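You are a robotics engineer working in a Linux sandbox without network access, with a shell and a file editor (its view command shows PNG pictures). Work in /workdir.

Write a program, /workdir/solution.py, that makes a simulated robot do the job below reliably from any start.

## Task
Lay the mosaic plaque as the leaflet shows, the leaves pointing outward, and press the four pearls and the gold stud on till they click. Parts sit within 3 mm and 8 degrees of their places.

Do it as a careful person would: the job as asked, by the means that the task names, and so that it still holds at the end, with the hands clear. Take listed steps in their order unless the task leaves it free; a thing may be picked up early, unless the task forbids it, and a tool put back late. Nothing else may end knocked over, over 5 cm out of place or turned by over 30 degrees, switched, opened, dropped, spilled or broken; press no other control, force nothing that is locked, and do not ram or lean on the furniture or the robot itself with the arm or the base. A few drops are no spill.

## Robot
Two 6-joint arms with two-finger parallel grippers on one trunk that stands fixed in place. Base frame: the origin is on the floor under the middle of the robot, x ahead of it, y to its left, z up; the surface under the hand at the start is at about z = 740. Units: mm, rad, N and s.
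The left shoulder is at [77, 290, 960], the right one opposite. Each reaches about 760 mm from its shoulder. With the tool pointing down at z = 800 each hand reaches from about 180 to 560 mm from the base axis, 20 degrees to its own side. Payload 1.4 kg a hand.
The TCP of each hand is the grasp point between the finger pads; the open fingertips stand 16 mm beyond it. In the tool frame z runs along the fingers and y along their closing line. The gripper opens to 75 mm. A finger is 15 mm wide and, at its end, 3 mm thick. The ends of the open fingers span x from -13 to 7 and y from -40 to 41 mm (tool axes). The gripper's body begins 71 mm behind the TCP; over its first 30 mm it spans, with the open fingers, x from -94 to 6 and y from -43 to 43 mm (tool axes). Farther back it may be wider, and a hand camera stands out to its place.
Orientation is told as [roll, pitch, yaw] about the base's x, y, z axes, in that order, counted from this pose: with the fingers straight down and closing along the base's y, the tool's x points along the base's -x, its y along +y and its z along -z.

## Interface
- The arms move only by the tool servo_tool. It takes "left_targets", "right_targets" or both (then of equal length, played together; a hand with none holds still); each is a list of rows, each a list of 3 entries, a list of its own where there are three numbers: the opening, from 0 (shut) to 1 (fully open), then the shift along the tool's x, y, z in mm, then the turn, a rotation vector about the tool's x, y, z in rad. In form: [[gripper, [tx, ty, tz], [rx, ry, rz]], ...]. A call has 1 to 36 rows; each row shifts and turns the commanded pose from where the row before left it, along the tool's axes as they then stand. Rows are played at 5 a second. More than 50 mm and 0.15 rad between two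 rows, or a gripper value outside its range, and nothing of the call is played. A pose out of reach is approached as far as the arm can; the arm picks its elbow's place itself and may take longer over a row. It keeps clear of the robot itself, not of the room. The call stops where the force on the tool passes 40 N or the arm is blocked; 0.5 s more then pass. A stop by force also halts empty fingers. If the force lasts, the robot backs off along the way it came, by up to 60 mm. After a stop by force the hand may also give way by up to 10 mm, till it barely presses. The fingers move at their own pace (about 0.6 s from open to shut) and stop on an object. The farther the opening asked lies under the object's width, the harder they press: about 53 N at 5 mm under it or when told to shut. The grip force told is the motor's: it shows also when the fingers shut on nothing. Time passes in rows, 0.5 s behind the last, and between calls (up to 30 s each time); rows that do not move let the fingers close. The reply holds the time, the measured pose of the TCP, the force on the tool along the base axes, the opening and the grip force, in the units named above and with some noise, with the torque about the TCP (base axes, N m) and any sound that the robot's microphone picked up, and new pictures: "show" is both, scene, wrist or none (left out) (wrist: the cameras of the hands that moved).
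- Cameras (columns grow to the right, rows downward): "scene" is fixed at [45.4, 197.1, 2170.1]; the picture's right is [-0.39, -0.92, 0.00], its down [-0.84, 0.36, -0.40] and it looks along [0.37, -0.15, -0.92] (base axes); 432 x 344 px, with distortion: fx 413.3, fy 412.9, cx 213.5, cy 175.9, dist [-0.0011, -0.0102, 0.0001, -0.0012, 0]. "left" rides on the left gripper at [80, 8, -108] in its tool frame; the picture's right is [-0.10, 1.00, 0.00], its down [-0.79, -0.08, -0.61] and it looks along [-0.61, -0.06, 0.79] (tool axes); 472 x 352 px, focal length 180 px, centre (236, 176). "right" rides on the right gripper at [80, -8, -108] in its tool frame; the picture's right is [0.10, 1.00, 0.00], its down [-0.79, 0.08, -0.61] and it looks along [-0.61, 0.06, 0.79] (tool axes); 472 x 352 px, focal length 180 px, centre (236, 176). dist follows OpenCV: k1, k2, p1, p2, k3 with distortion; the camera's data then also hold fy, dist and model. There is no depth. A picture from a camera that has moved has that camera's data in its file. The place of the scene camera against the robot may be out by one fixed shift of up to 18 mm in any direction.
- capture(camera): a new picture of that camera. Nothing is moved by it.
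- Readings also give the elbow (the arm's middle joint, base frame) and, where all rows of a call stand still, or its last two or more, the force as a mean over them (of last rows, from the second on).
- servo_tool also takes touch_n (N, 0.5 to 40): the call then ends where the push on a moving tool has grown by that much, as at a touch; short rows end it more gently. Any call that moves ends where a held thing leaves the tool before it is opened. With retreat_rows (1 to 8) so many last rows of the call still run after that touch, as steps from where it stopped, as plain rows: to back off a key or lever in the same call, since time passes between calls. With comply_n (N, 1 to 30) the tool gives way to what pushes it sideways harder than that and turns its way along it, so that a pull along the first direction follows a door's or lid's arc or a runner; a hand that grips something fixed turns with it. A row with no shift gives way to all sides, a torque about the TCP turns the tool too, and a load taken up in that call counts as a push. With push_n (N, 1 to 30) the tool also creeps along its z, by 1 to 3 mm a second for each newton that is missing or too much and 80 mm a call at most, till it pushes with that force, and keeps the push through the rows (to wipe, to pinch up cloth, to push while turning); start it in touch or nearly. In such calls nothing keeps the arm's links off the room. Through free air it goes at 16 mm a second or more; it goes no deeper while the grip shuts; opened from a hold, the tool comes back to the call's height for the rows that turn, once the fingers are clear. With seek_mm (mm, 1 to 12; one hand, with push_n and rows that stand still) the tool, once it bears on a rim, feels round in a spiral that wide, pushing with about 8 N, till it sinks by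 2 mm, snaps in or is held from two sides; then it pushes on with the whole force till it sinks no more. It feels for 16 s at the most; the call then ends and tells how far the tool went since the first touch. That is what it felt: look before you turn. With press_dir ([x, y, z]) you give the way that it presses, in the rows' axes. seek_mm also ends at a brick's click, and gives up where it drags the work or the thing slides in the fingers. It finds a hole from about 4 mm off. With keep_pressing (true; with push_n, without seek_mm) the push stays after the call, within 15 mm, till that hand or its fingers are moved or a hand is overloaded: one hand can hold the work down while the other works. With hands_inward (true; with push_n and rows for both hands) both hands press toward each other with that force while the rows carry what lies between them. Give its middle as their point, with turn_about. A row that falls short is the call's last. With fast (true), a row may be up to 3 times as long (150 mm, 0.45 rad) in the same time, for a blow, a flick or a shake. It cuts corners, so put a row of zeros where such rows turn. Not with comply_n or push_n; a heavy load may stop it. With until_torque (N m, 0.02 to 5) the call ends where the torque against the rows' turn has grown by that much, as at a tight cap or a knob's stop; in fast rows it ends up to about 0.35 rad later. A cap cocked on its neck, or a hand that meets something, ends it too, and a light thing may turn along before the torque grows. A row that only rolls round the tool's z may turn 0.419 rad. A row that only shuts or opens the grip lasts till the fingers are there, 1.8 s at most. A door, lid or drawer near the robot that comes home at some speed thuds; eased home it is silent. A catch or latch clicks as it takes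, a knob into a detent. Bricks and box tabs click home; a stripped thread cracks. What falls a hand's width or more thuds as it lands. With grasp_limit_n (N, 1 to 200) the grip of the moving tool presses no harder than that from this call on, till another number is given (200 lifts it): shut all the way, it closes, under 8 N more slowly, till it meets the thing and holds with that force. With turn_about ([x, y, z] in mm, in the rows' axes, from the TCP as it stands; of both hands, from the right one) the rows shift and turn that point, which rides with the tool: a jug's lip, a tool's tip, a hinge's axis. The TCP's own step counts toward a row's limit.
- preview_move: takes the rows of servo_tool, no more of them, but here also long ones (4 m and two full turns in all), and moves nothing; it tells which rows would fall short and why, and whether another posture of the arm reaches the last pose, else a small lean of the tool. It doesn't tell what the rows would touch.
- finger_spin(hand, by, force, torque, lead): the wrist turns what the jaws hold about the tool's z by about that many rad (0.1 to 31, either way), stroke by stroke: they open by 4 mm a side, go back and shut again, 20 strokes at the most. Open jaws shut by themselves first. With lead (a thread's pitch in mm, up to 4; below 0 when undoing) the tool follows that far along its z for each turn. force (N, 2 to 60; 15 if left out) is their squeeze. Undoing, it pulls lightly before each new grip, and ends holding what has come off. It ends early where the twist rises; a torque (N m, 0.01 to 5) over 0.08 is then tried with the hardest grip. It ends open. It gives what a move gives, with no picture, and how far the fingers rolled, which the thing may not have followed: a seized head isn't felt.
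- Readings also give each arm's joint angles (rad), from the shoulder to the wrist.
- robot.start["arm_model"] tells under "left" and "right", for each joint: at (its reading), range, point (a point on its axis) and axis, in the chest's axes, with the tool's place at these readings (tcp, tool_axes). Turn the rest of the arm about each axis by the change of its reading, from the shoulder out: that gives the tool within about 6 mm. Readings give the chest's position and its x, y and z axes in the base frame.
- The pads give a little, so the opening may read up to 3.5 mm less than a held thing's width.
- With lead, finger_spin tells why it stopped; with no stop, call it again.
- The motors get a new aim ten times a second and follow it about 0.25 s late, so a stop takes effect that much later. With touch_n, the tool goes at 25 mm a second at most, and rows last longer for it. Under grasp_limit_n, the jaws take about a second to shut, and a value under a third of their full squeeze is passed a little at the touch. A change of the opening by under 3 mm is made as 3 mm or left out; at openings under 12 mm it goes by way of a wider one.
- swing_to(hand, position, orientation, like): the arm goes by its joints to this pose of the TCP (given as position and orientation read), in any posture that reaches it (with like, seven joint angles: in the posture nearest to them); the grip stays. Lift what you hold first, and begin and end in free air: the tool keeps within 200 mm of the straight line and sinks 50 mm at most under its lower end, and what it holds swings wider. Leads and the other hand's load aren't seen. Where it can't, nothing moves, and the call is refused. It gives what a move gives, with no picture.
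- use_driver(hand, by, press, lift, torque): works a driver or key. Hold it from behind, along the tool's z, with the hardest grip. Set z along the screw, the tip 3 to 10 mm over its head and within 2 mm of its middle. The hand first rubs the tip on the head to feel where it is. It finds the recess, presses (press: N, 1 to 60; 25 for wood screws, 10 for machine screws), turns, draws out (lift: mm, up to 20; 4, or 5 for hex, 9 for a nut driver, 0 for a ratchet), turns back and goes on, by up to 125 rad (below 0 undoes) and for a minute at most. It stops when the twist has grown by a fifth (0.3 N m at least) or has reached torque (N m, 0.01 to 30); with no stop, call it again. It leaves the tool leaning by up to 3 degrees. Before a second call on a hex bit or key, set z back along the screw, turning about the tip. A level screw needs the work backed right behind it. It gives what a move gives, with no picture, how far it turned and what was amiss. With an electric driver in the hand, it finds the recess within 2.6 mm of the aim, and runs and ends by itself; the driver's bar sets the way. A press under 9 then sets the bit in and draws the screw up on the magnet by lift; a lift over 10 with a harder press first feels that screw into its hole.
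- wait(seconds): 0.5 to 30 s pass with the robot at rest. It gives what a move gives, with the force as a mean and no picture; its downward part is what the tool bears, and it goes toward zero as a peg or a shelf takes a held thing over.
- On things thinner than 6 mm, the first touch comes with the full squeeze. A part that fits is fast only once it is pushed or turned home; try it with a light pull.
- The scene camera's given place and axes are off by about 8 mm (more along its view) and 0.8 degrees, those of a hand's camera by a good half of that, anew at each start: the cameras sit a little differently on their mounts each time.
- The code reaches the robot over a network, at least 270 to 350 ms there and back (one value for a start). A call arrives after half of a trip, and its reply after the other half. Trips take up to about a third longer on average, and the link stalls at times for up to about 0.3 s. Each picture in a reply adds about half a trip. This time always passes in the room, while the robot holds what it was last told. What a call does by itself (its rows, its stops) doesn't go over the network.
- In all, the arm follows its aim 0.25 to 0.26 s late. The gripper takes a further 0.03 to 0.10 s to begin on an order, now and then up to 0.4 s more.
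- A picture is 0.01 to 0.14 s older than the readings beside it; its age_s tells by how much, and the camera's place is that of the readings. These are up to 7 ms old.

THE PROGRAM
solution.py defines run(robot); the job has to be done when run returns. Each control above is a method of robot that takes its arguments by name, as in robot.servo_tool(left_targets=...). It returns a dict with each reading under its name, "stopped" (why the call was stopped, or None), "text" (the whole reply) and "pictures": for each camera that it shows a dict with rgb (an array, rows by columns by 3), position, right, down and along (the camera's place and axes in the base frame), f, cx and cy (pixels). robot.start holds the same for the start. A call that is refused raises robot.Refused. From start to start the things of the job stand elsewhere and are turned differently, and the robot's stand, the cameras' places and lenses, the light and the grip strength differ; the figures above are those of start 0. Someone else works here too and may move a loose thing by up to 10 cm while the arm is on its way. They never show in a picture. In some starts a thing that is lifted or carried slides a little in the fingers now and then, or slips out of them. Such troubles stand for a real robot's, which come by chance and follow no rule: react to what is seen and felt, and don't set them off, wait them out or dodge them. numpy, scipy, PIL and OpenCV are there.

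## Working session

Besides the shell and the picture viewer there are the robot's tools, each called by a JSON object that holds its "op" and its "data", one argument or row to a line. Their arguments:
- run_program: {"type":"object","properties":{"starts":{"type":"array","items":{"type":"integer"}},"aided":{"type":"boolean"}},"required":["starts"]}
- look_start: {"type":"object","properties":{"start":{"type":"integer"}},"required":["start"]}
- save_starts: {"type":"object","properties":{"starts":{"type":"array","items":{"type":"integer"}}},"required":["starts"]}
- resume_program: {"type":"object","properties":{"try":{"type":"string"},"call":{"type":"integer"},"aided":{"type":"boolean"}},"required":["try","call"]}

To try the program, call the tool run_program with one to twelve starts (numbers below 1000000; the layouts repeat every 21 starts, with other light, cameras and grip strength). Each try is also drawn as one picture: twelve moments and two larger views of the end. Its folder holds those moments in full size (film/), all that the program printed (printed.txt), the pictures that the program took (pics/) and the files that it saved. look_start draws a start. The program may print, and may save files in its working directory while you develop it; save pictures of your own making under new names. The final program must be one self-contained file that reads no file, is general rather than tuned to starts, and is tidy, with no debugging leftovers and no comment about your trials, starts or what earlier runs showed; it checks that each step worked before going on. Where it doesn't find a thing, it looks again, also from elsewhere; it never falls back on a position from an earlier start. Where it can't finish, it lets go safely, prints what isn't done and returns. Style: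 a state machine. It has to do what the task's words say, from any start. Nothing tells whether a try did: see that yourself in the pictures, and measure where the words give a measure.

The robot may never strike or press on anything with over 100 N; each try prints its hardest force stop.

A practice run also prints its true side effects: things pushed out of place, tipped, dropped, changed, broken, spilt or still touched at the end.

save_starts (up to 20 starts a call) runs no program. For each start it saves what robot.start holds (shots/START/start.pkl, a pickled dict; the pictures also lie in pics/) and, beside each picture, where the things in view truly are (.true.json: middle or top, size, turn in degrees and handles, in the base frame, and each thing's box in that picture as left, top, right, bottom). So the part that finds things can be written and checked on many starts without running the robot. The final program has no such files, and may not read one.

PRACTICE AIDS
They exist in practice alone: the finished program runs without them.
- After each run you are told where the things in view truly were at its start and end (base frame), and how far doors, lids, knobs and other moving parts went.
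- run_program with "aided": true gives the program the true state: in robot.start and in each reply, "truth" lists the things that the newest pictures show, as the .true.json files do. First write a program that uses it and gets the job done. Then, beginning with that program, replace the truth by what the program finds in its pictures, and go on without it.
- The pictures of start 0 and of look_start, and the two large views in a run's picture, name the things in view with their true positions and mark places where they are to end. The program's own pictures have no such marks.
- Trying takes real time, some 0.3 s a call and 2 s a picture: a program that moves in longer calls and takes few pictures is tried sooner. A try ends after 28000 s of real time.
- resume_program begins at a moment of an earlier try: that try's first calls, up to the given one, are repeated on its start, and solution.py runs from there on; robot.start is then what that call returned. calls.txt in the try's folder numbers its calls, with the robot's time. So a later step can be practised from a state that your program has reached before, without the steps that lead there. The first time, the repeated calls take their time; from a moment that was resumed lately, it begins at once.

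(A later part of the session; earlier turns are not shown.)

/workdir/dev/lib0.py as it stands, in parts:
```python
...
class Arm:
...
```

```bash
cd /workdir; ls runs/003_start0 runs/003_start0/pics | head -70; cat runs/003_start0/calls.txt | cut -c1-200; grep -v "^\[{" runs/003_start0/printed.txt | head -40 | cut -c1-600; python3 -c "
import pickle
L=pickle.load(open('runs/003_start0/log.pkl','rb'))
for i in [1,8,16,18]:
    print(i,L[i]['text'][:1500]); print()
"
```

```text
runs/003_start0:
calls.txt
film
film.png
log.pkl
pics
printed.txt
solution.py

runs/003_start0/pics:
000_left.json
000_left.png
000_right.json
000_right.png
000_scene.json
000_scene.png
001_left.json
001_left.png
002_left.json
002_left.png
003_left.json
003_left.png
005_left.json
005_left.png
006_left.json
006_left.png
007_left.json
007_left.png
009_left.json
009_left.png
010_left.json
010_left.png
011_left.json
011_left.png
013_left.json
013_left.png
014_left.json
014_left.png
015_left.json
015_left.png
017_left.json
017_left.png
018_left.json
018_left.png
020_left.json
020_left.png
021_right.json
021_right.png
023_right.json
023_right.png
024_right.json
024_right.png
025_right.json
025_right.png
027_right.json
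027_right.png
028_right.json
028_right.png
1 2.1 s servo_tool
2 4.9 s servo_tool
3 6.8 s servo_tool
4 9.0 s servo_tool
5 11.4 s servo_tool
6 13.7 s servo_tool
7 15.9 s servo_tool
8 18.1 s servo_tool
9 21.3 s servo_tool
10 23.4 s servo_tool
11 25.7 s servo_tool
12 27.5 s servo_tool
13 30.8 s servo_tool
14 32.8 s servo_tool
15 36.3 s servo_tool
16 39.5 s servo_tool
17 41.5 s servo_tool
18 43.3 s servo_tool
19 45.4 s servo_tool
20 47.0 s servo_tool
21 49.4 s servo_tool
dict_keys(['stopped', 'text', 't', 'left_position', 'left_orientation', 'left_ft_force', 'left_moment', 'left_finger_gap', 'left_finger_force', 'left_joint angles', 'left_elbow', 'right_position', 'right_orientation', 'right_ft_force', 'right_moment', 'right_finger_gap', 'right_finger_force', 'right_joint angles', 'right_elbow', 'chest position', 'chest axes', 'truth', 'pictures', 'arm_model'])
left cmd [400. 300. 960.] err [ 0.8  1.5 -0.7] [ 0.23 -0.11  0.11] F [-7.1, -0.6, -3.4] gap 75.0 None t 2.1
t: 2.1
left_position: [400.8, 301.5, 959.3]
left_orientation: [0.004, -0.002, 0.002]
left_ft_force: [-7.1, -0.6, -3.4]
left_moment: [0.0, -0.06, 0.06]
left_finger_gap: 75.0
left_finger_force: 0.0
left_joint angles: [-0.003, 0.44, 0.0, 1.368, 1.332, 1.574, -0.002]
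left_elbow: [192.0, 300.2, 1198.9]
right_position: [250.4, -482.4, 959.5]
right_orientation: [-0.016, 0.002, -0.004]
right_ft_force: [0.4, 0.0, -0.3]
right_moment: [0.01, -0.02, 0.0]
right_finger_gap: 75.0
right_finger_force: 0.1
right_joint angles: [-0.654, 0.091, 0.0, 1.812, 1.232, 1.585, -0.651]
right_elbow: [94.9, -326.8, 1222.9]
left joints allow a turn about the tool's z of: [2.094, -2.094]
chest position: [0.1, -0.0, 960.1]
chest axes: [[1.0, 0.0, 0.0], [0.0, 1.0, 0.0], [0.0, 0.0, 1.0]]
dict_keys(['stopped', 'text', 't', 'left_position', 'left_orientation', 'left_ft_force', 'left_moment', 'left_finger_gap', 'left_finger_force', 'left_joint angles', 'left_elbow', 'right_position', 'right_orientation', 'right_ft_force', 'right_moment', 'right_finger_gap', 'right_finger_force', 'right_joint angles', 'right_elbow', "left joints allow a turn about the tool's z of", 'chest position', 'chest axes', 'truth', 'pictures'])
left cmd [ 560.  380. 1000.] err [-2.4 -1.6  2.6] [ 0.22 -0.17  0.01] F [8.3, 0.8, 3.2] gap 75.0 None t 4.9
left cmd [ 680.  500. 1000.] err [-54.4 -48.7  -9.7] [-0.31  1.32  0.15] F [-0.7, -0.4, 0.4] gap 75.0 None t 6.8
left cmd [ 680.  400. 1000.] err [-48.3 -47.7  11. ] [ 0.21 -2.01 -0.33] F [-11.5, -0.9, -4.2] gap 75.0 None t 9.0
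left cmd [ 680.  300. 1000.] err [-49.7 -49.3   2.2] [-0.   -0.29 -0.4 ] F [11.4, -0.8, 4.0] gap 75.0 None t 11.4
left cmd [660. 270. 900.] err [-47.9 -46.8  -2.5] [ 0.09  0.11 -0.16] F [4.9, -0.4, 1.5] gap 75.0 None t 13.7
left cmd [660. 380. 900.] err [-46.7 -48.5   3.2] [ 0.18 -0.29  0.32] F [-2.5, -0.4, -0.5] gap 75.0 None t 15.9
left cmd [660. 490. 900.] err [-47.1 -47.5   1.4] [ 0.22 -0.29  0.24] F [-2.9, -1.1, -0.8] gap 75.0 None t 18.1
left cmd [500. 300. 900.] err [-48.8 -45.4   3.1] [-0.   -0.52 -0.17] F [-1.1, 0.8, 0.4] gap 75.0 None t 21.3
left cmd [600. 290. 820.] err [-65.5 -43.3   5.7] [ 0.11  0.97 -0.  ] F [-2.5, -0.2, 0.8] gap 75.0 None t 23.4
left cmd [500. 290. 800.] err [-64.5 -43.4   5.6] [0.  0.4 0. ] F [-6.8, 1.8, -0.2] gap 75.0 None t 25.7
left cmd [470. 330. 790.] err [-58.6 -48.7   5.1] [0.11 0.29 0.11] F [2.9, 0.7, -0.7] gap 75.0 None t 27.5
left cmd [470. 100. 860.] err [-61.4 -47.    8.9] [-0.4   0.   -0.17] F [-3.1, 2.5, -1.2] gap 75.0 None t 30.8
left cmd [440. 110. 800.] err [-60.1 -46.5   6. ] [-0.11  0.52 -0.11] F [2.0, -0.8, -0.4] gap 75.0 None t 32.8
left cmd [300. 300. 950.] err [-57.4 -48.1   7.2] [-0.11 -0.23  0.11] F [1.7, -0.6, 0.8] gap 75.0 None t 36.3
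right cmd [ 400. -280.  960.] err [-0.2 -1.6  1. ] [ 0.12 -0.29  0.29] F [-2.3, 0.0, -1.6] gap 75.0 None t 39.5
right cmd [ 520. -280.  900.] err [-8.3  1.7  2.4] [ 0.   -0.11  0.11] F [-7.1, 0.4, -1.6] gap 75.0 None t 41.5
right cmd [ 560. -280.  800.] err [-17.5   1.2  29.4] [ 0.11 -0.69  0.  ] F [-1.5, 0.7, 0.8] gap 75.0 None t 43.3
1 t: 6.8
left_position: [625.6, 451.3, 990.3]
left_orientation: [-0.007, -0.677, 0.007]
left_ft_force: [-0.7, -0.4, 0.4]
left_moment: [0.02, 0.06, 0.05]
left_finger_gap: 75.0
left_finger_force: 0.0
left_joint angles: [-0.297, 1.037, 0.0, 0.316, 1.134, 1.384, -0.229]
left_elbow: [296.0, 372.1, 1093.8]
left hand out of reach, approached as far as the arm can: row 4 (row 4: the arm can't take that pose from this posture; short by 12.0 mm and 0.0 rad)
right_position: [250.4, -482.4, 959.5]
right_orientation: [-0.016, 0.002, -0.004]
right_ft_force: [0.0, -0.3, 0.6]
right_moment: [0.05, -0.02, 0.01]
right_finger_gap: 75.0
right_finger_force: 0.1
right_joint angles: [-0.654, 0.091, 0.0, 1.812, 1.232, 1.585, -0.651]
right_elbow: [94.9, -326.8, 1222.9]
left joints allow a turn about the tool's z of: [0.175, 0.0]
chest position: [0.1, -0.0, 960.1]
chest axes: [[1.0, 0.0, 0.0], [0.0, 1.0, 0.0], [0.0, 0.0, 1.0]]

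8 t: 23.4
left_position: [534.5, 246.7, 825.7]
left_orientation: [0.002, 0.017, 0.0]
left_ft_force: [-2.5, -0.2, 0.8]
left_moment: [-0.04, 0.0, 0.02]
left_finger_gap: 75.0
left_finger_force: 0.0
left_joint angles: [0.103, 1.354, 0.0, 0.262, 1.543, 1.571, 0.103]
left_elbow: [335.9, 271.9, 1015.8]
left hand out of reach, approached as far as the arm can: row 5 (row 5: joint 4 at its end (1 is at the shoulder); short by 13.0 mm and 0.0 rad)
right_position: [250.3, -482.4, 959.5]
right_orientation: [-0.016, 0.002, -0.004]
right_ft_force: [-0.6, 0.1, 0.1]
right_moment: [-0.01, 0.02, 0.02]
right_finger_gap: 75.0
right_finger_force: 0.1
right_joint angles: [-0.654, 0.091, 0.0, 1.812, 1.232, 1.585, -0.651]
right_elbow: [94.9, -326.8, 1222.9]
left joints allow a turn about the tool's z of: [2.094, -1.92]
chest position: [0.1, -0.0, 960.1]
chest axes: [[1.0, 0.0, 0.0], [0.0, 1.0, 0.0], [0.0, 0.0, 1.0]]

16 t: 43.3
left_position: [242.5, 252.1, 957.2]
left_orientation: [-0.002, -0.002, 0.002]
left_ft_force: [1.4, -1.0, 0.6]
left_moment: [-0.02, -0.02, 0.01]
left_finger_gap: 75.0
left_finger_force: 0.1
left_joint angles: [0.208, -0.154, 0.0, 2.058, 1.236, 1.569, 0.208]
left_elbow: [40.1, 304.0, 1221.1]
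right_position: [542.5, -278.8, 829.4]
right_orientation: [0.002, -0.012, 0.0]
right_ft_force: [-1.5, 0.7, 0.8]
right_moment: [-0.01, 0.07, -0.06]
right_finger_gap: 75.0
right_finger_force: 0.2
right_joint angles: [0.04, 1.318, 0.0, 0.319, 1.492, 1.569, 0.04]
right_elbow: [335.0, -289.0, 1025.9]
right hand out of reach, approached as far as the arm can: row 4 (row 4: joint 4 at its end (1 is at the shoulder); short by 24.0 mm and 0.0 rad)
right joints allow a turn about the tool's z of: [2.094, -2.094]
chest position: [0.1, -0.0, 960.1]
chest axes: [[1.0, 0.0, 0.0], [0.0, 1.0, 0.0], [0.0, 0.0, 1.0]]

18 t: 47.0
left_position: [242.4, 252.1, 957.2]
left_orientation: [-0.002, -0.002, 0.002]
left_ft_force: [2.5, 0.7, -0.1]
left_moment: [-0.03, -0.03, 0.0]
left_finger_gap: 75.0
left_finger_force: 0.1
left_joint angles: [0.208, -0.154, 0.0, 2.058, 1.236, 1.569, 0.208]
left_elbow: [40.1, 304.0, 1221.1]
right_position: [481.6, -250.1, 824.9]
right_orientation: [-0.005, 0.218, 0.002]
right_ft_force: [-4.9, -0.8, -0.6]
right_moment: [0.0, -0.01, -0.01]
right_finger_gap: 75.0
right_finger_force: 0.0
right_joint angles: [0.101, 1.206, 0.0, 0.621, 1.531, 1.555, 0.098]
right_elbow: [325.0, -273.1, 1054.1]
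right hand out of reach, approached as far as the arm can: row 3 (row 3: joint 4 at its end (1 is at the shoulder); short by 1.0 mm and 0.07 rad)
right joints allow a turn about the tool's z of: [1.92, -2.094]
chest position: [0.1, -0.0, 960.1]
chest axes: [[1.0, 0.0, 0.0], [0.0, 1.0, 0.0], [0.0, 0.0, 1.0]]
```

```bash
cd /workdir; cat > dev/mont.py <<'EOF'
import cv2,numpy as np,sys
def mont(ims,cols,out,scale=1,labels=None):
    ims=[cv2.resize(i,None,fx=scale,fy=scale,interpolation=cv2.INTER_CUBIC) if scale!=1 else i.copy() for i in ims]
    h=max(i.shape[0] for i in ims); w=max(i.shape[1] for i in ims)
    rows=(len(ims)+cols-1)//cols
    M=np.zeros((rows*h,cols*w,3),np.uint8)
    for k,i in enumerate(ims):
        if labels: cv2.putText(i,str(labels[k]),(3,14),0,0.5,(0,0,255),1)
        M[k//cols*h:k//cols*h+i.shape[0],k%cols*w:k%cols*w+i.shape[1]]=i
    cv2.imwrite(out,M)
EOF
python3 -c "
import pickle,cv2,sys
sys.path.insert(0,'dev')
from mont import *
L=pickle.load(open('runs/003_start0/log.pkl','rb'))
ims=[cv2.rotate(list(r['pictures'].values())[0]['rgb'][:,:,::-1].copy(),cv2.ROTATE_180) for r in L]
mont([ims[i] for i in [1,3,4,6]],2,'v/a.png',2)
"
```

```text
(no output)
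```

View /workdir/v/a.png

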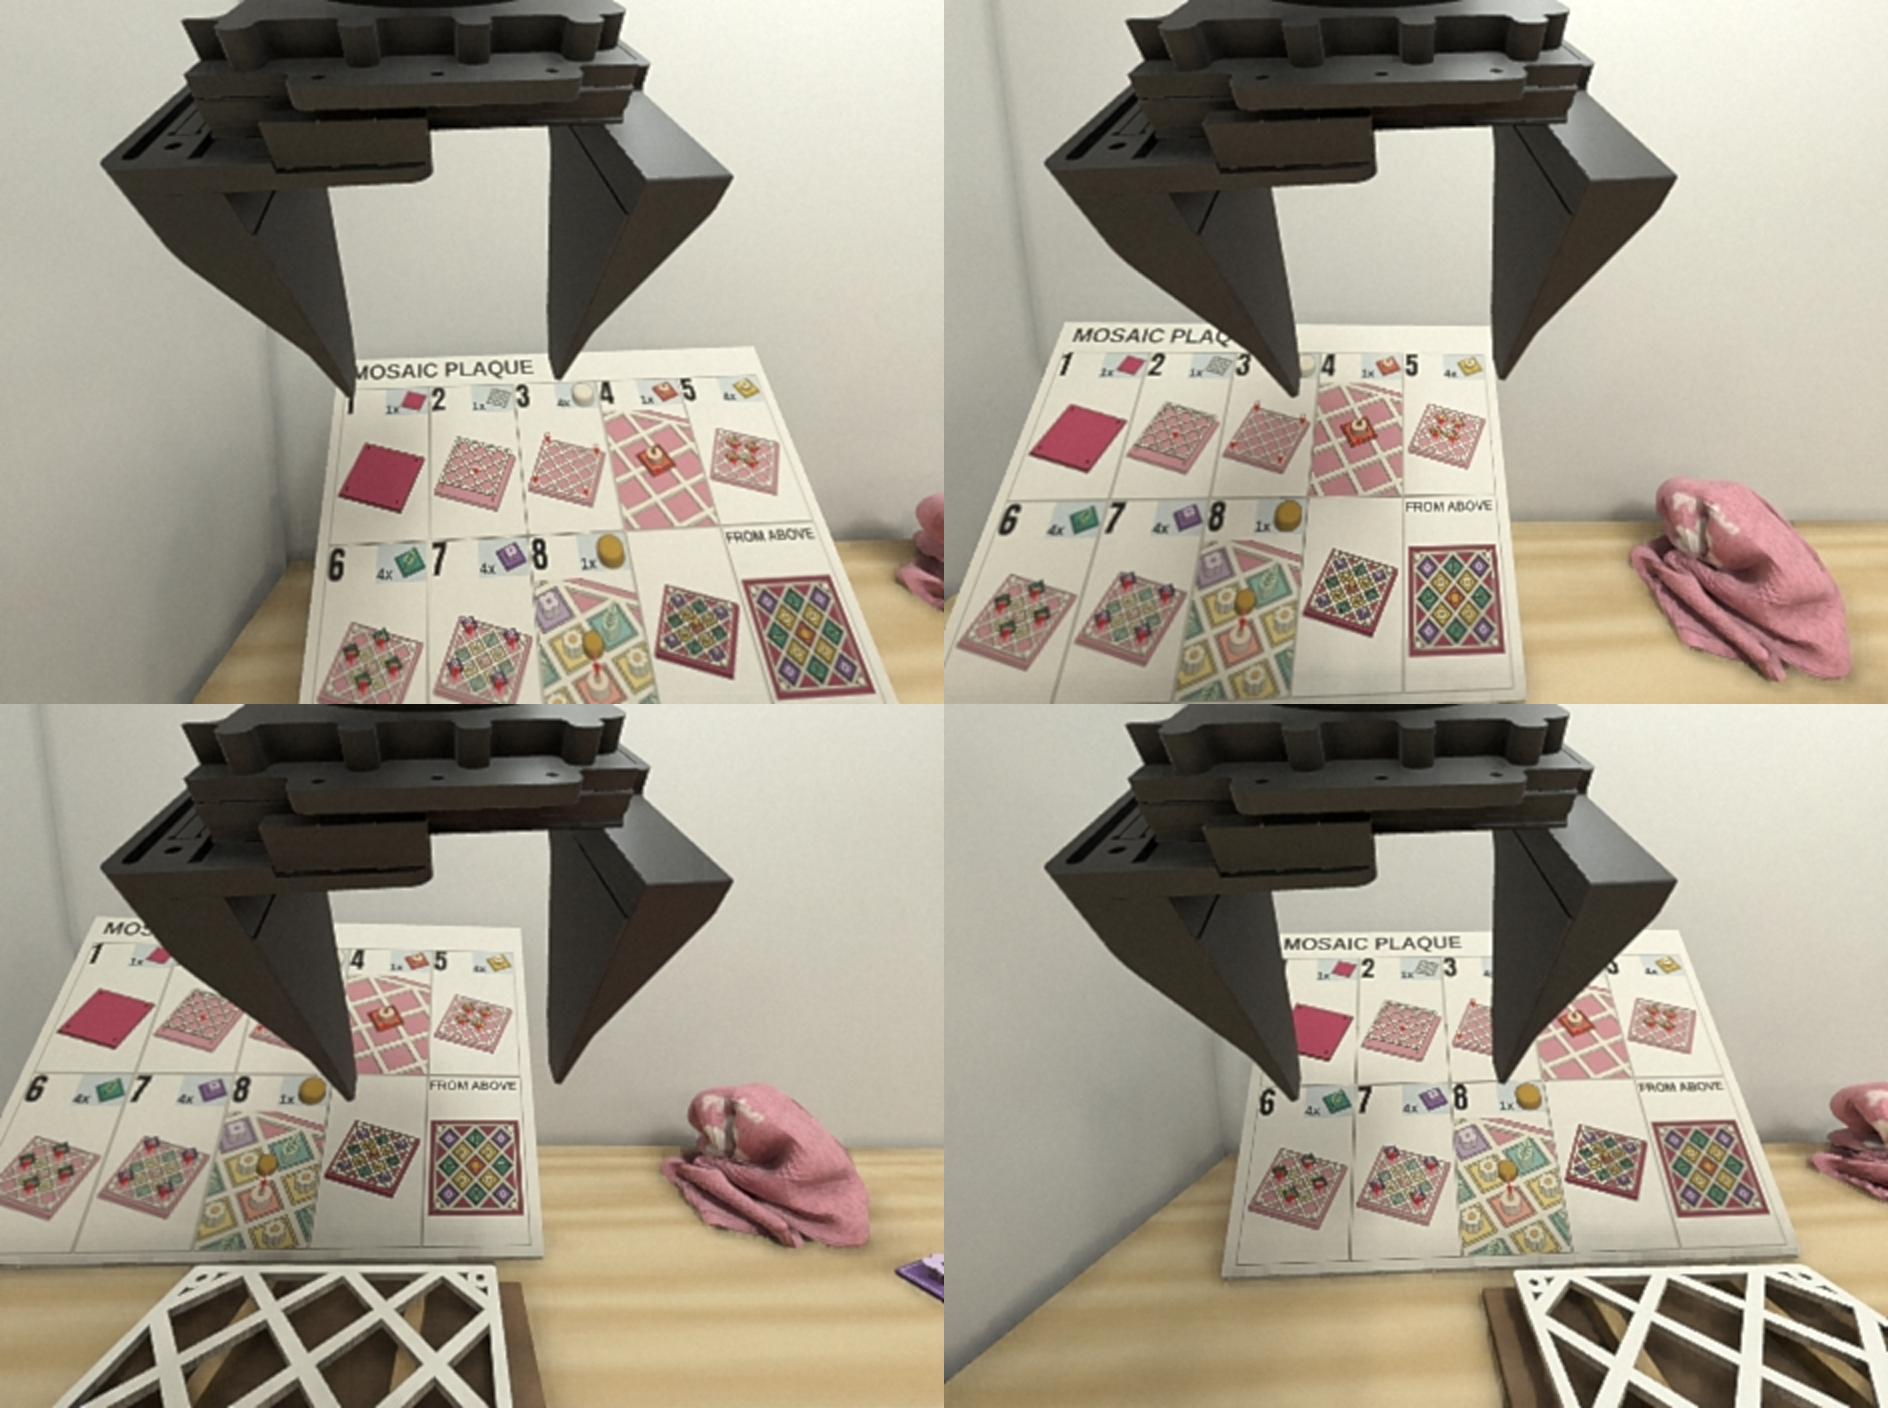

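```bash
cd /workdir; python3 -c "
import pickle,cv2,sys
sys.path.insert(0,'dev')
from mont import *
L=pickle.load(open('runs/003_start0/log.pkl','rb'))
ims=[cv2.rotate(list(r['pictures'].values())[0]['rgb'][:,:,::-1].copy(),cv2.ROTATE_180) for r in L]
mont([ims[i][100:] for i in [8,9,10,12,16,17]],2,'v/a.png',2)
"
```

```text
(no output)
```

View /workdir/v/a.png

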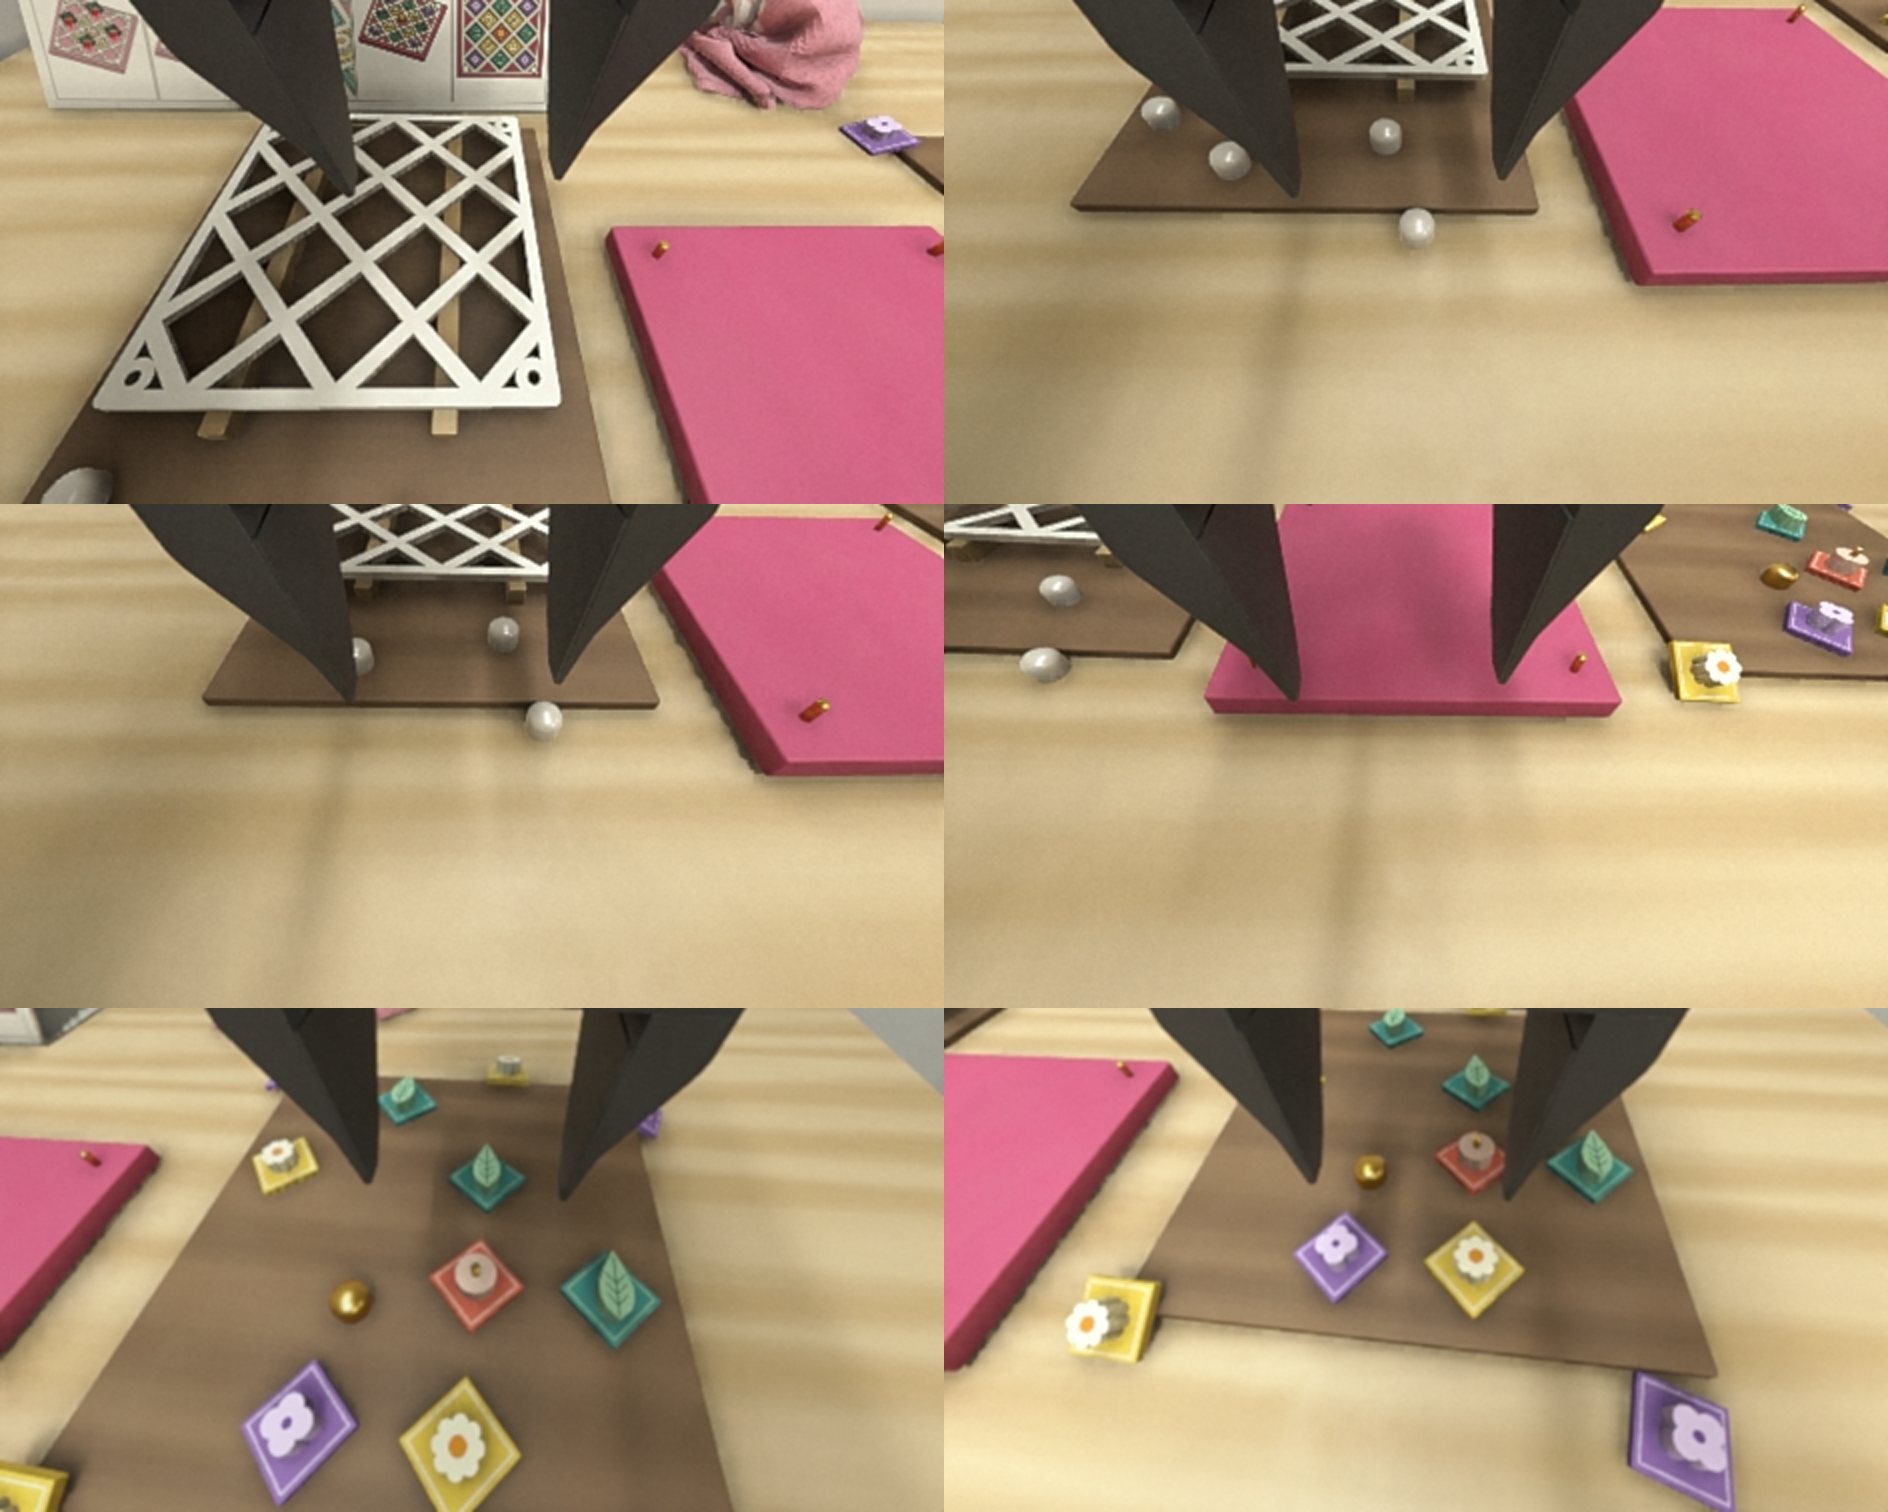

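```bash
cd /workdir; cat > dev/kin.py <<'EOF'
import numpy as np, pickle
from scipy.spatial.transform import Rotation as Rot
R0=np.diag([-1.,1,-1])
def rpy(o): return Rot.from_euler('xyz',o).as_matrix()@R0
def rv(v):
    t=np.linalg.norm(v)
    if t<1e-12: return np.eye(3)
    k=np.asarray(v)/t; K=np.array([[0,-k[2],k[1]],[k[2],0,-k[0]],[-k[1],k[0],0]])
    return np.eye(3)+np.sin(t)*K+(1-np.cos(t))*K@K
def logR(R): return Rot.from_matrix(R).as_rotvec()
J=[0,1,3,4,5,6]
class Kin:
    def __init__(s,start,side):
        m=start['arm_model'][side]
        s.at=np.array(m['at'])[J]; s.rng=np.array(m['range'])[J]
        s.pt=np.array(m['point'])[J]+np.array([0,0,960.]); s.ax=np.array(m['axis'])[J]; s.ax/=np.linalg.norm(s.ax,axis=1)[:,None]
        s.tcp=np.array(m['tcp'])+np.array([0,0,960.]); s.R=Rot.from_matrix(np.array(m['tool_axes']).T).as_matrix()
    def fk(s,q,jac=False):
        R=np.eye(3); t=np.zeros(3); A=[];P=[]
        for i in range(6):
            A.append(R@s.ax[i]);P.append(R@s.pt[i]+t)
            Ri=rv(s.ax[i]*(q[i]-s.at[i])); t=t+R@(s.pt[i]-Ri@s.pt[i]); R=R@Ri
        p=R@s.tcp+t
        if jac:
            A=np.array(A);P=np.array(P)
            return p,R@s.R,np.vstack([np.cross(A,p-P).T,A.T]),P,A
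        return p,R@s.R
    def ik(s,p,R,q0=None):
        q=np.array([0,1,0.8,1,1.57,0]) if q0 is None else q0.copy()
        if q0 is None:
            q[0]=s.ax[0][2]*np.arctan2(p[1]-s.pt[0][1],p[0]-s.pt[0][0])
        for it in range(60):
            pp,RR,Jm,_,_=s.fk(q,True); e=np.r_[p-pp,200*logR(R@RR.T)]; Jm=Jm*np.array([1,1,1,200,200,200])[:,None]
            if np.linalg.norm(e)<0.01: return q,True
            d=np.linalg.solve(Jm.T@Jm+np.eye(6)*4,Jm.T@e); d*=min(1,0.3/np.abs(d).max()); q=q+d
        return q,False
    def margin(s,q): return np.minimum(q-s.rng[:,0],s.rng[:,1]-q)
EOF
cat > dev/t1.py <<'EOF'
import sys; sys.path.insert(0,'dev')
from kin import *
np.set_printoptions(precision=3,suppress=True,linewidth=200)
S=pickle.load(open('shots/0/start.pkl','rb'))
L=pickle.load(open('runs/003_start0/log.pkl','rb'))
for side in ['left','right']:
    K=Kin(S,side)
    for r in L[::3]:
        q=np.array(r[side+'_joint angles'])[J]; p,R=K.fk(q)
        print(side,(p-r[side+'_position']).round(2),np.degrees(logR(R@rpy(r[side+'_orientation']).T)).round(2))
    for s in [0,1,5]:
        K2=Kin(pickle.load(open(f'shots/{s}/start.pkl','rb')),side)
        p,R,Jm,P,A=K2.fk(np.array([0,0,np.pi/2,np.pi/2,np.pi/2,0]),True); 
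        print(p.round(2),R.round(4).tolist()); 
        if s==0: print(P.round(2),A.round(4))
K=Kin(S,'right')
for z in [752,772,800,850]:
  for dh in [0,30,45,60]:
    out=[]
    for lean in [0,10,20,25,30,35,40,45,50]:
        R=rpy([0,-np.radians(lean),np.radians(dh)]); best=0;q=None
        for r in range(300,760,5):
            tip=np.array([60+r,-300,z]); q,ok=K.ik(tip-R@np.array([0,0,12]),R,q)
            if ok and K.margin(q).min()>0.02: best=r
            elif best: break
        out.append(best)
    print(z,dh,out)
EOF
python3 dev/t1.py
```

```text
left [ 0.01  0.2  -0.02] [ 0.03 -0.02 -0.08]
left [-0.03  0.08 -0.26] [-0.01  0.02  0.03]
left [-0.43  0.4  -0.31] [0.02 0.08 0.1 ]
left [-0.16  0.37 -0.03] [ 0.06  0.02 -0.  ]
left [-0.01  0.38 -0.07] [ 0.11 -0.01 -0.  ]
left [-0.47  0.04 -0.09] [-0.01  0.05 -0.12]
left [-0.37 -0.06 -0.09] [-0.01  0.05 -0.12]
[ 281.04  300.05 1043.7 ] [[-1.0, 0.0, -0.0001], [0.0, 1.0, -0.0001], [0.0001, -0.0001, -1.0]]
[[  60.    300.    919.1 ]
 [  80.02  299.95  960.  ]
 [  80.05  299.98 1224.  ]
 [ 325.02  299.98 1283.99]
 [ 364.49  300.01 1209.94]
 [ 325.06  299.97 1174.67]] [[ 0.  0. -1.]
 [ 0.  1.  0.]
 [ 0.  1.  0.]
 [ 0.  1. -0.]
 [ 1. -0. -0.]
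 [ 0.  0.  1.]]
[ 281.04  300.03 1043.69] [[-1.0, -0.0, 0.0], [-0.0, 1.0, 0.0001], [-0.0, 0.0001, -1.0]]
[ 280.94  300.05 1043.66] [[-1.0, 0.0001, 0.0001], [0.0001, 1.0, -0.0], [-0.0001, -0.0, -1.0]]
right [-0.24  0.14  0.11] [0.05 0.09 0.04]
right [-0.44  0.04  0.11] [0.05 0.09 0.04]
right [-0.34  0.14  0.11] [0.05 0.09 0.04]
right [-0.24  0.14  0.11] [0.05 0.09 0.04]
right [-0.24  0.14  0.11] [0.05 0.09 0.04]
right [ 0.03 -0.01  0.24] [-0.    0.04 -0.01]
right [ 0.04 -0.22  0.13] [-0.04 -0.05 -0.08]
[ 280.97 -300.   1043.72] [[-1.0, 0.0002, -0.0002], [0.0002, 1.0, 0.0001], [0.0002, 0.0001, -1.0]]
[[  60.   -300.    919.1 ]
 [  80.04 -300.01  960.  ]
 [  79.97 -299.97 1224.  ]
 [ 325.01 -300.03 1283.93]
 [ 364.55 -300.05 1209.94]
 [ 325.01 -299.97 1174.62]] [[ 0.  0.  1.]
 [ 0.  1.  0.]
 [ 0.  1. -0.]
 [ 0.  1.  0.]
 [-1.  0.  0.]
 [-0.  0. -1.]]
[ 281.08 -299.99 1043.68] [[-1.0, -0.0, 0.0001], [-0.0, 1.0, 0.0], [-0.0001, 0.0, -1.0]]
[ 281.07 -300.03 1043.68] [[-1.0, -0.0001, -0.0001], [-0.0001, 1.0, -0.0001], [0.0001, -0.0001, -1.0]]
752 0 [490, 530, 575, 600, 620, 640, 660, 680, 700]
752 30 [495, 530, 570, 590, 610, 625, 645, 660, 675]
752 45 [500, 530, 565, 580, 595, 610, 620, 635, 650]
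752 60 [510, 530, 555, 565, 575, 585, 590, 600, 610]
772 0 [485, 530, 575, 595, 620, 640, 660, 680, 700]
772 30 [490, 530, 570, 590, 605, 625, 645, 660, 675]
772 45 [500, 530, 560, 575, 590, 605, 620, 635, 650]
772 60 [505, 530, 550, 560, 570, 580, 590, 600, 610]
800 0 [480, 525, 570, 595, 615, 635, 660, 680, 700]
800 30 [485, 525, 565, 585, 605, 620, 640, 660, 675]
800 45 [495, 525, 555, 575, 590, 605, 620, 630, 645]
800 60 [500, 525, 545, 560, 570, 580, 585, 595, 605]
850 0 [470, 515, 560, 580, 605, 630, 650, 670, 690]
850 30 [475, 515, 555, 570, 590, 610, 630, 650, 670]
850 45 [480, 515, 545, 560, 575, 595, 610, 625, 640]
850 60 [490, 515, 535, 545, 555, 565, 575, 585, 595]
```

```bash
cd /workdir; (cat dev/kin.py dev/lib0.py; cat <<'EOF'
def run(robot):
    L=Arm(robot,'left'); K=Kin(robot.start,'left')
    log=[]
    def go(p,R=None,**k):
        r=L.go(p,R,**k); q,ok=K.ik(L.cp,L.cR,np.array(r['left_joint angles'])[J])
        print('      dq mrad',((np.array(r['left_joint angles'])[J]-q)*1000).round(0), 'q',q.round(2))
        log.append((L.cp.copy(),L.cR.copy(),q,r)); return r
    go(L.cp,hold=2)
    p=np.array([450,150,850.])
    go(p,rpy([0,0,0]))
    go(p,hold=3); go(p,hold=10)
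    for ax in range(3):
        for d in [1]*6+[-1]*10+[1]*4:
            p=p.copy(); p[ax]+=d*1.5; go(p)
    for k in range(6):
        for d in ([30,0,0],[0,30,0],[0,0,30])[k%3:k%3+1]:
            go(p+np.array(d)*(1 if k<3 else -1)); go(p,step=10,hold=2)
    pickle.dump(log,open('log.pkl','wb'))
EOF
) > solution.py
```

```text
(no output)
```

{"op": "run_program", "data": {
  "starts": [0]
}}

```text
start 0: the program ran to its end; ended at 90 s after 76 calls; force stops 0; side effects: none; picture: runs/004_start0/film.png
truly, at the start (base frame, mm): plaque base middle [494.0, 46.0, 755.0], turned -89.0 degrees; mosaic lattice middle [595.0, 290.0, 762.0], turned -90.0 degrees; daisy tile middle [419.0, -119.0, 754.0], turned 130.0 degrees; daisy tile middle [461.0, -283.0, 756.0], turned 0.0 degrees; daisy tile middle [704.0, -292.0, 753.0], turned 47.0 degrees; daisy tile middle [593.0, -151.0, 756.0], turned -7.0 degrees; leaf tile middle [286.0, -273.0, 748.0], turned 44.0 degrees; leaf tile middle [527.0, -349.0, 756.0], turned -92.0 degrees; leaf tile middle [593.0, -283.0, 756.0], turned -85.0 degrees; leaf tile middle [659.0, -217.0, 756.0], turned -95.0 degrees; clover tile middle [461.0, -217.0, 756.0], turned -84.0 degrees; clover tile middle [403.0, -364.0, 748.0], turned -62.0 degrees; clover tile middle [693.0, -106.0, 753.0], turned 46.0 degrees; clover tile middle [664.0, -390.0, 755.0], turned 114.0 degrees; pegged tile middle [527.0, -283.0, 760.0], turned -91.0 degrees; corner pearl middle [478.0, 376.0, 755.0], turned 25.0 degrees
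truly, at the end (base frame, mm): plaque base middle [494.0, 46.0, 755.0], turned -89.0 degrees; mosaic lattice middle [595.0, 290.0, 762.0], turned -90.0 degrees; daisy tile middle [419.0, -119.0, 754.0], turned 130.0 degrees; daisy tile middle [461.0, -283.0, 756.0], turned 0.0 degrees; daisy tile middle [704.0, -292.0, 753.0], turned 47.0 degrees; daisy tile middle [593.0, -151.0, 756.0], turned -7.0 degrees; leaf tile middle [286.0, -273.0, 748.0], turned 44.0 degrees; leaf tile middle [527.0, -349.0, 756.0], turned -92.0 degrees; leaf tile middle [593.0, -283.0, 756.0], turned -85.0 degrees; leaf tile middle [659.0, -217.0, 756.0], turned -95.0 degrees; clover tile middle [461.0, -217.0, 756.0], turned -84.0 degrees; clover tile middle [403.0, -364.0, 748.0], turned -62.0 degrees; clover tile middle [693.0, -106.0, 753.0], turned 46.0 degrees; clover tile middle [664.0, -390.0, 755.0], turned 114.0 degrees; pegged tile middle [527.0, -283.0, 760.0], turned -91.0 degrees; corner pearl middle [478.0, 376.0, 755.0], turned 25.0 degrees
 F [1.1, -1.1, -1.0] gap 75.0 None t 71.6
      dq mrad [ 0.  3.  1. -1. -2.  0.] q [0.33 0.82 1.2  1.12 1.57 0.33]
left cmd [450. 150. 850.] err [-0.9  0.1 -1.7] [-0.    0.29  0.11] F [-8.6, 2.0, -1.2] gap 75.0 None t 72.7
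      dq mrad [ 0.  5.  0. -1. -2.  0.] q [0.33 0.81 1.2  1.13 1.57 0.33]
left cmd [480. 150. 850.] err [ 1.8 -2.6  3.6] [-0.29 -0.57  0.11] F [-5.2, 1.5, 0.3] gap 75.0 None t 73.7
      dq mrad [  3.  -4. -10.   3.  -2.   5.] q [0.31 0.96 0.93 1.25 1.57 0.31]
left cmd [450. 150. 850.] err [-0.1  0.9 -2.7] [ 0.    0.29 -0.11] F [2.3, -1.1, -0.2] gap 75.0 None t 75.6
      dq mrad [-3.  7.  0. -2. -2. -3.] q [0.33 0.81 1.2  1.13 1.57 0.33]
left cmd [450. 180. 850.] err [-0.9  0.2 -3.9] [0.11 0.52 0.11] F [6.2, -2.0, -0.8] gap 75.0 None t 76.6
      dq mrad [ 1.  9.  1. -2. -2.  1.] q [0.27 0.78 1.27 1.1  1.57 0.27]
left cmd [450. 150. 850.] err [-0.5  2.4  1.6] [-0.23 -0.17 -0.11] F [-2.5, 1.0, 0.4] gap 75.0 None t 78.4
      dq mrad [ -5. -12.  14.  -7.  -2.  -7.] q [0.33 0.81 1.2  1.13 1.57 0.33]
left cmd [450. 150. 880.] err [-3.7  3.7 -3.5] [ 0.12  0.69 -0.12] F [0.3, -0.3, -2.8] gap 75.0 None t 79.5
      dq mrad [-5. -6. 27. -9. -2. -8.] q [0.33 0.79 1.12 1.23 1.57 0.33]
left cmd [450. 150. 850.] err [-0.1  1.8  4. ] [-0.11  0.   -0.11] F [-3.4, 1.5, -0.8] gap 75.0 None t 81.4
      dq mrad [-5. -9. -2.  8. -2. -5.] q [0.33 0.81 1.2  1.13 1.57 0.33]
left cmd [420. 150. 850.] err [ 1.7  0.3 -1.5] [ 0.    0.17 -0.11] F [10.8, -3.5, 0.8] gap 75.0 None t 82.5
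      dq mrad [ -3.  11. -11.   4.  -2.  -5.] q [0.36 0.7  1.41 1.04 1.57 0.36]
left cmd [450. 150. 850.] err [ 0.3 -0.9  0.7] [-0.11 -0.    0.11] F [-3.3, 0.8, -0.5] gap 75.0 None t 84.3
      dq mrad [ 0.  2. -7.  5. -2.  2.] q [0.33 0.81 1.2  1.13 1.57 0.33]
left cmd [450. 120. 850.] err [ 1.4 -1.1  1.1] [-0.11  0.   -0.11] F [-10.9, 3.7, -1.7] gap 75.0 None t 85.4
      dq mrad [ -0.   6. -16.   8.  -2.  -0.] q [0.39 0.87 1.11 1.17 1.57 0.39]
left cmd [450. 150. 850.] err [-0.9 -2.8 -1.6] [0.11 0.52 0.06] F [7.6, -4.3, 0.3] gap 75.0 None t 87.3
      dq mrad [  6.  12. -12.   8.  -2.   7.] q [0.33 0.81 1.2  1.13 1.57 0.33]
left cmd [450. 150. 820.] err [ 0.5 -2.9  4.2] [-0.23 -0.29  0.06] F [-6.0, 1.8, 0.4] gap 75.0 None t 88.4
      dq mrad [ 4. -8. -6.  6. -2.  6.] q [0.33 0.85 1.26 1.03 1.57 0.33]
left cmd [450. 150. 850.] err [-2.  -0.6 -4.1] [0.11 0.52 0.11] F [0.1, -0.5, -1.4] gap 75.0 None t 90.2
      dq mrad [ 2.  7.  7. -4. -2.  4.] q [0.33 0.81 1.2  1.13 1.57 0.33]
```

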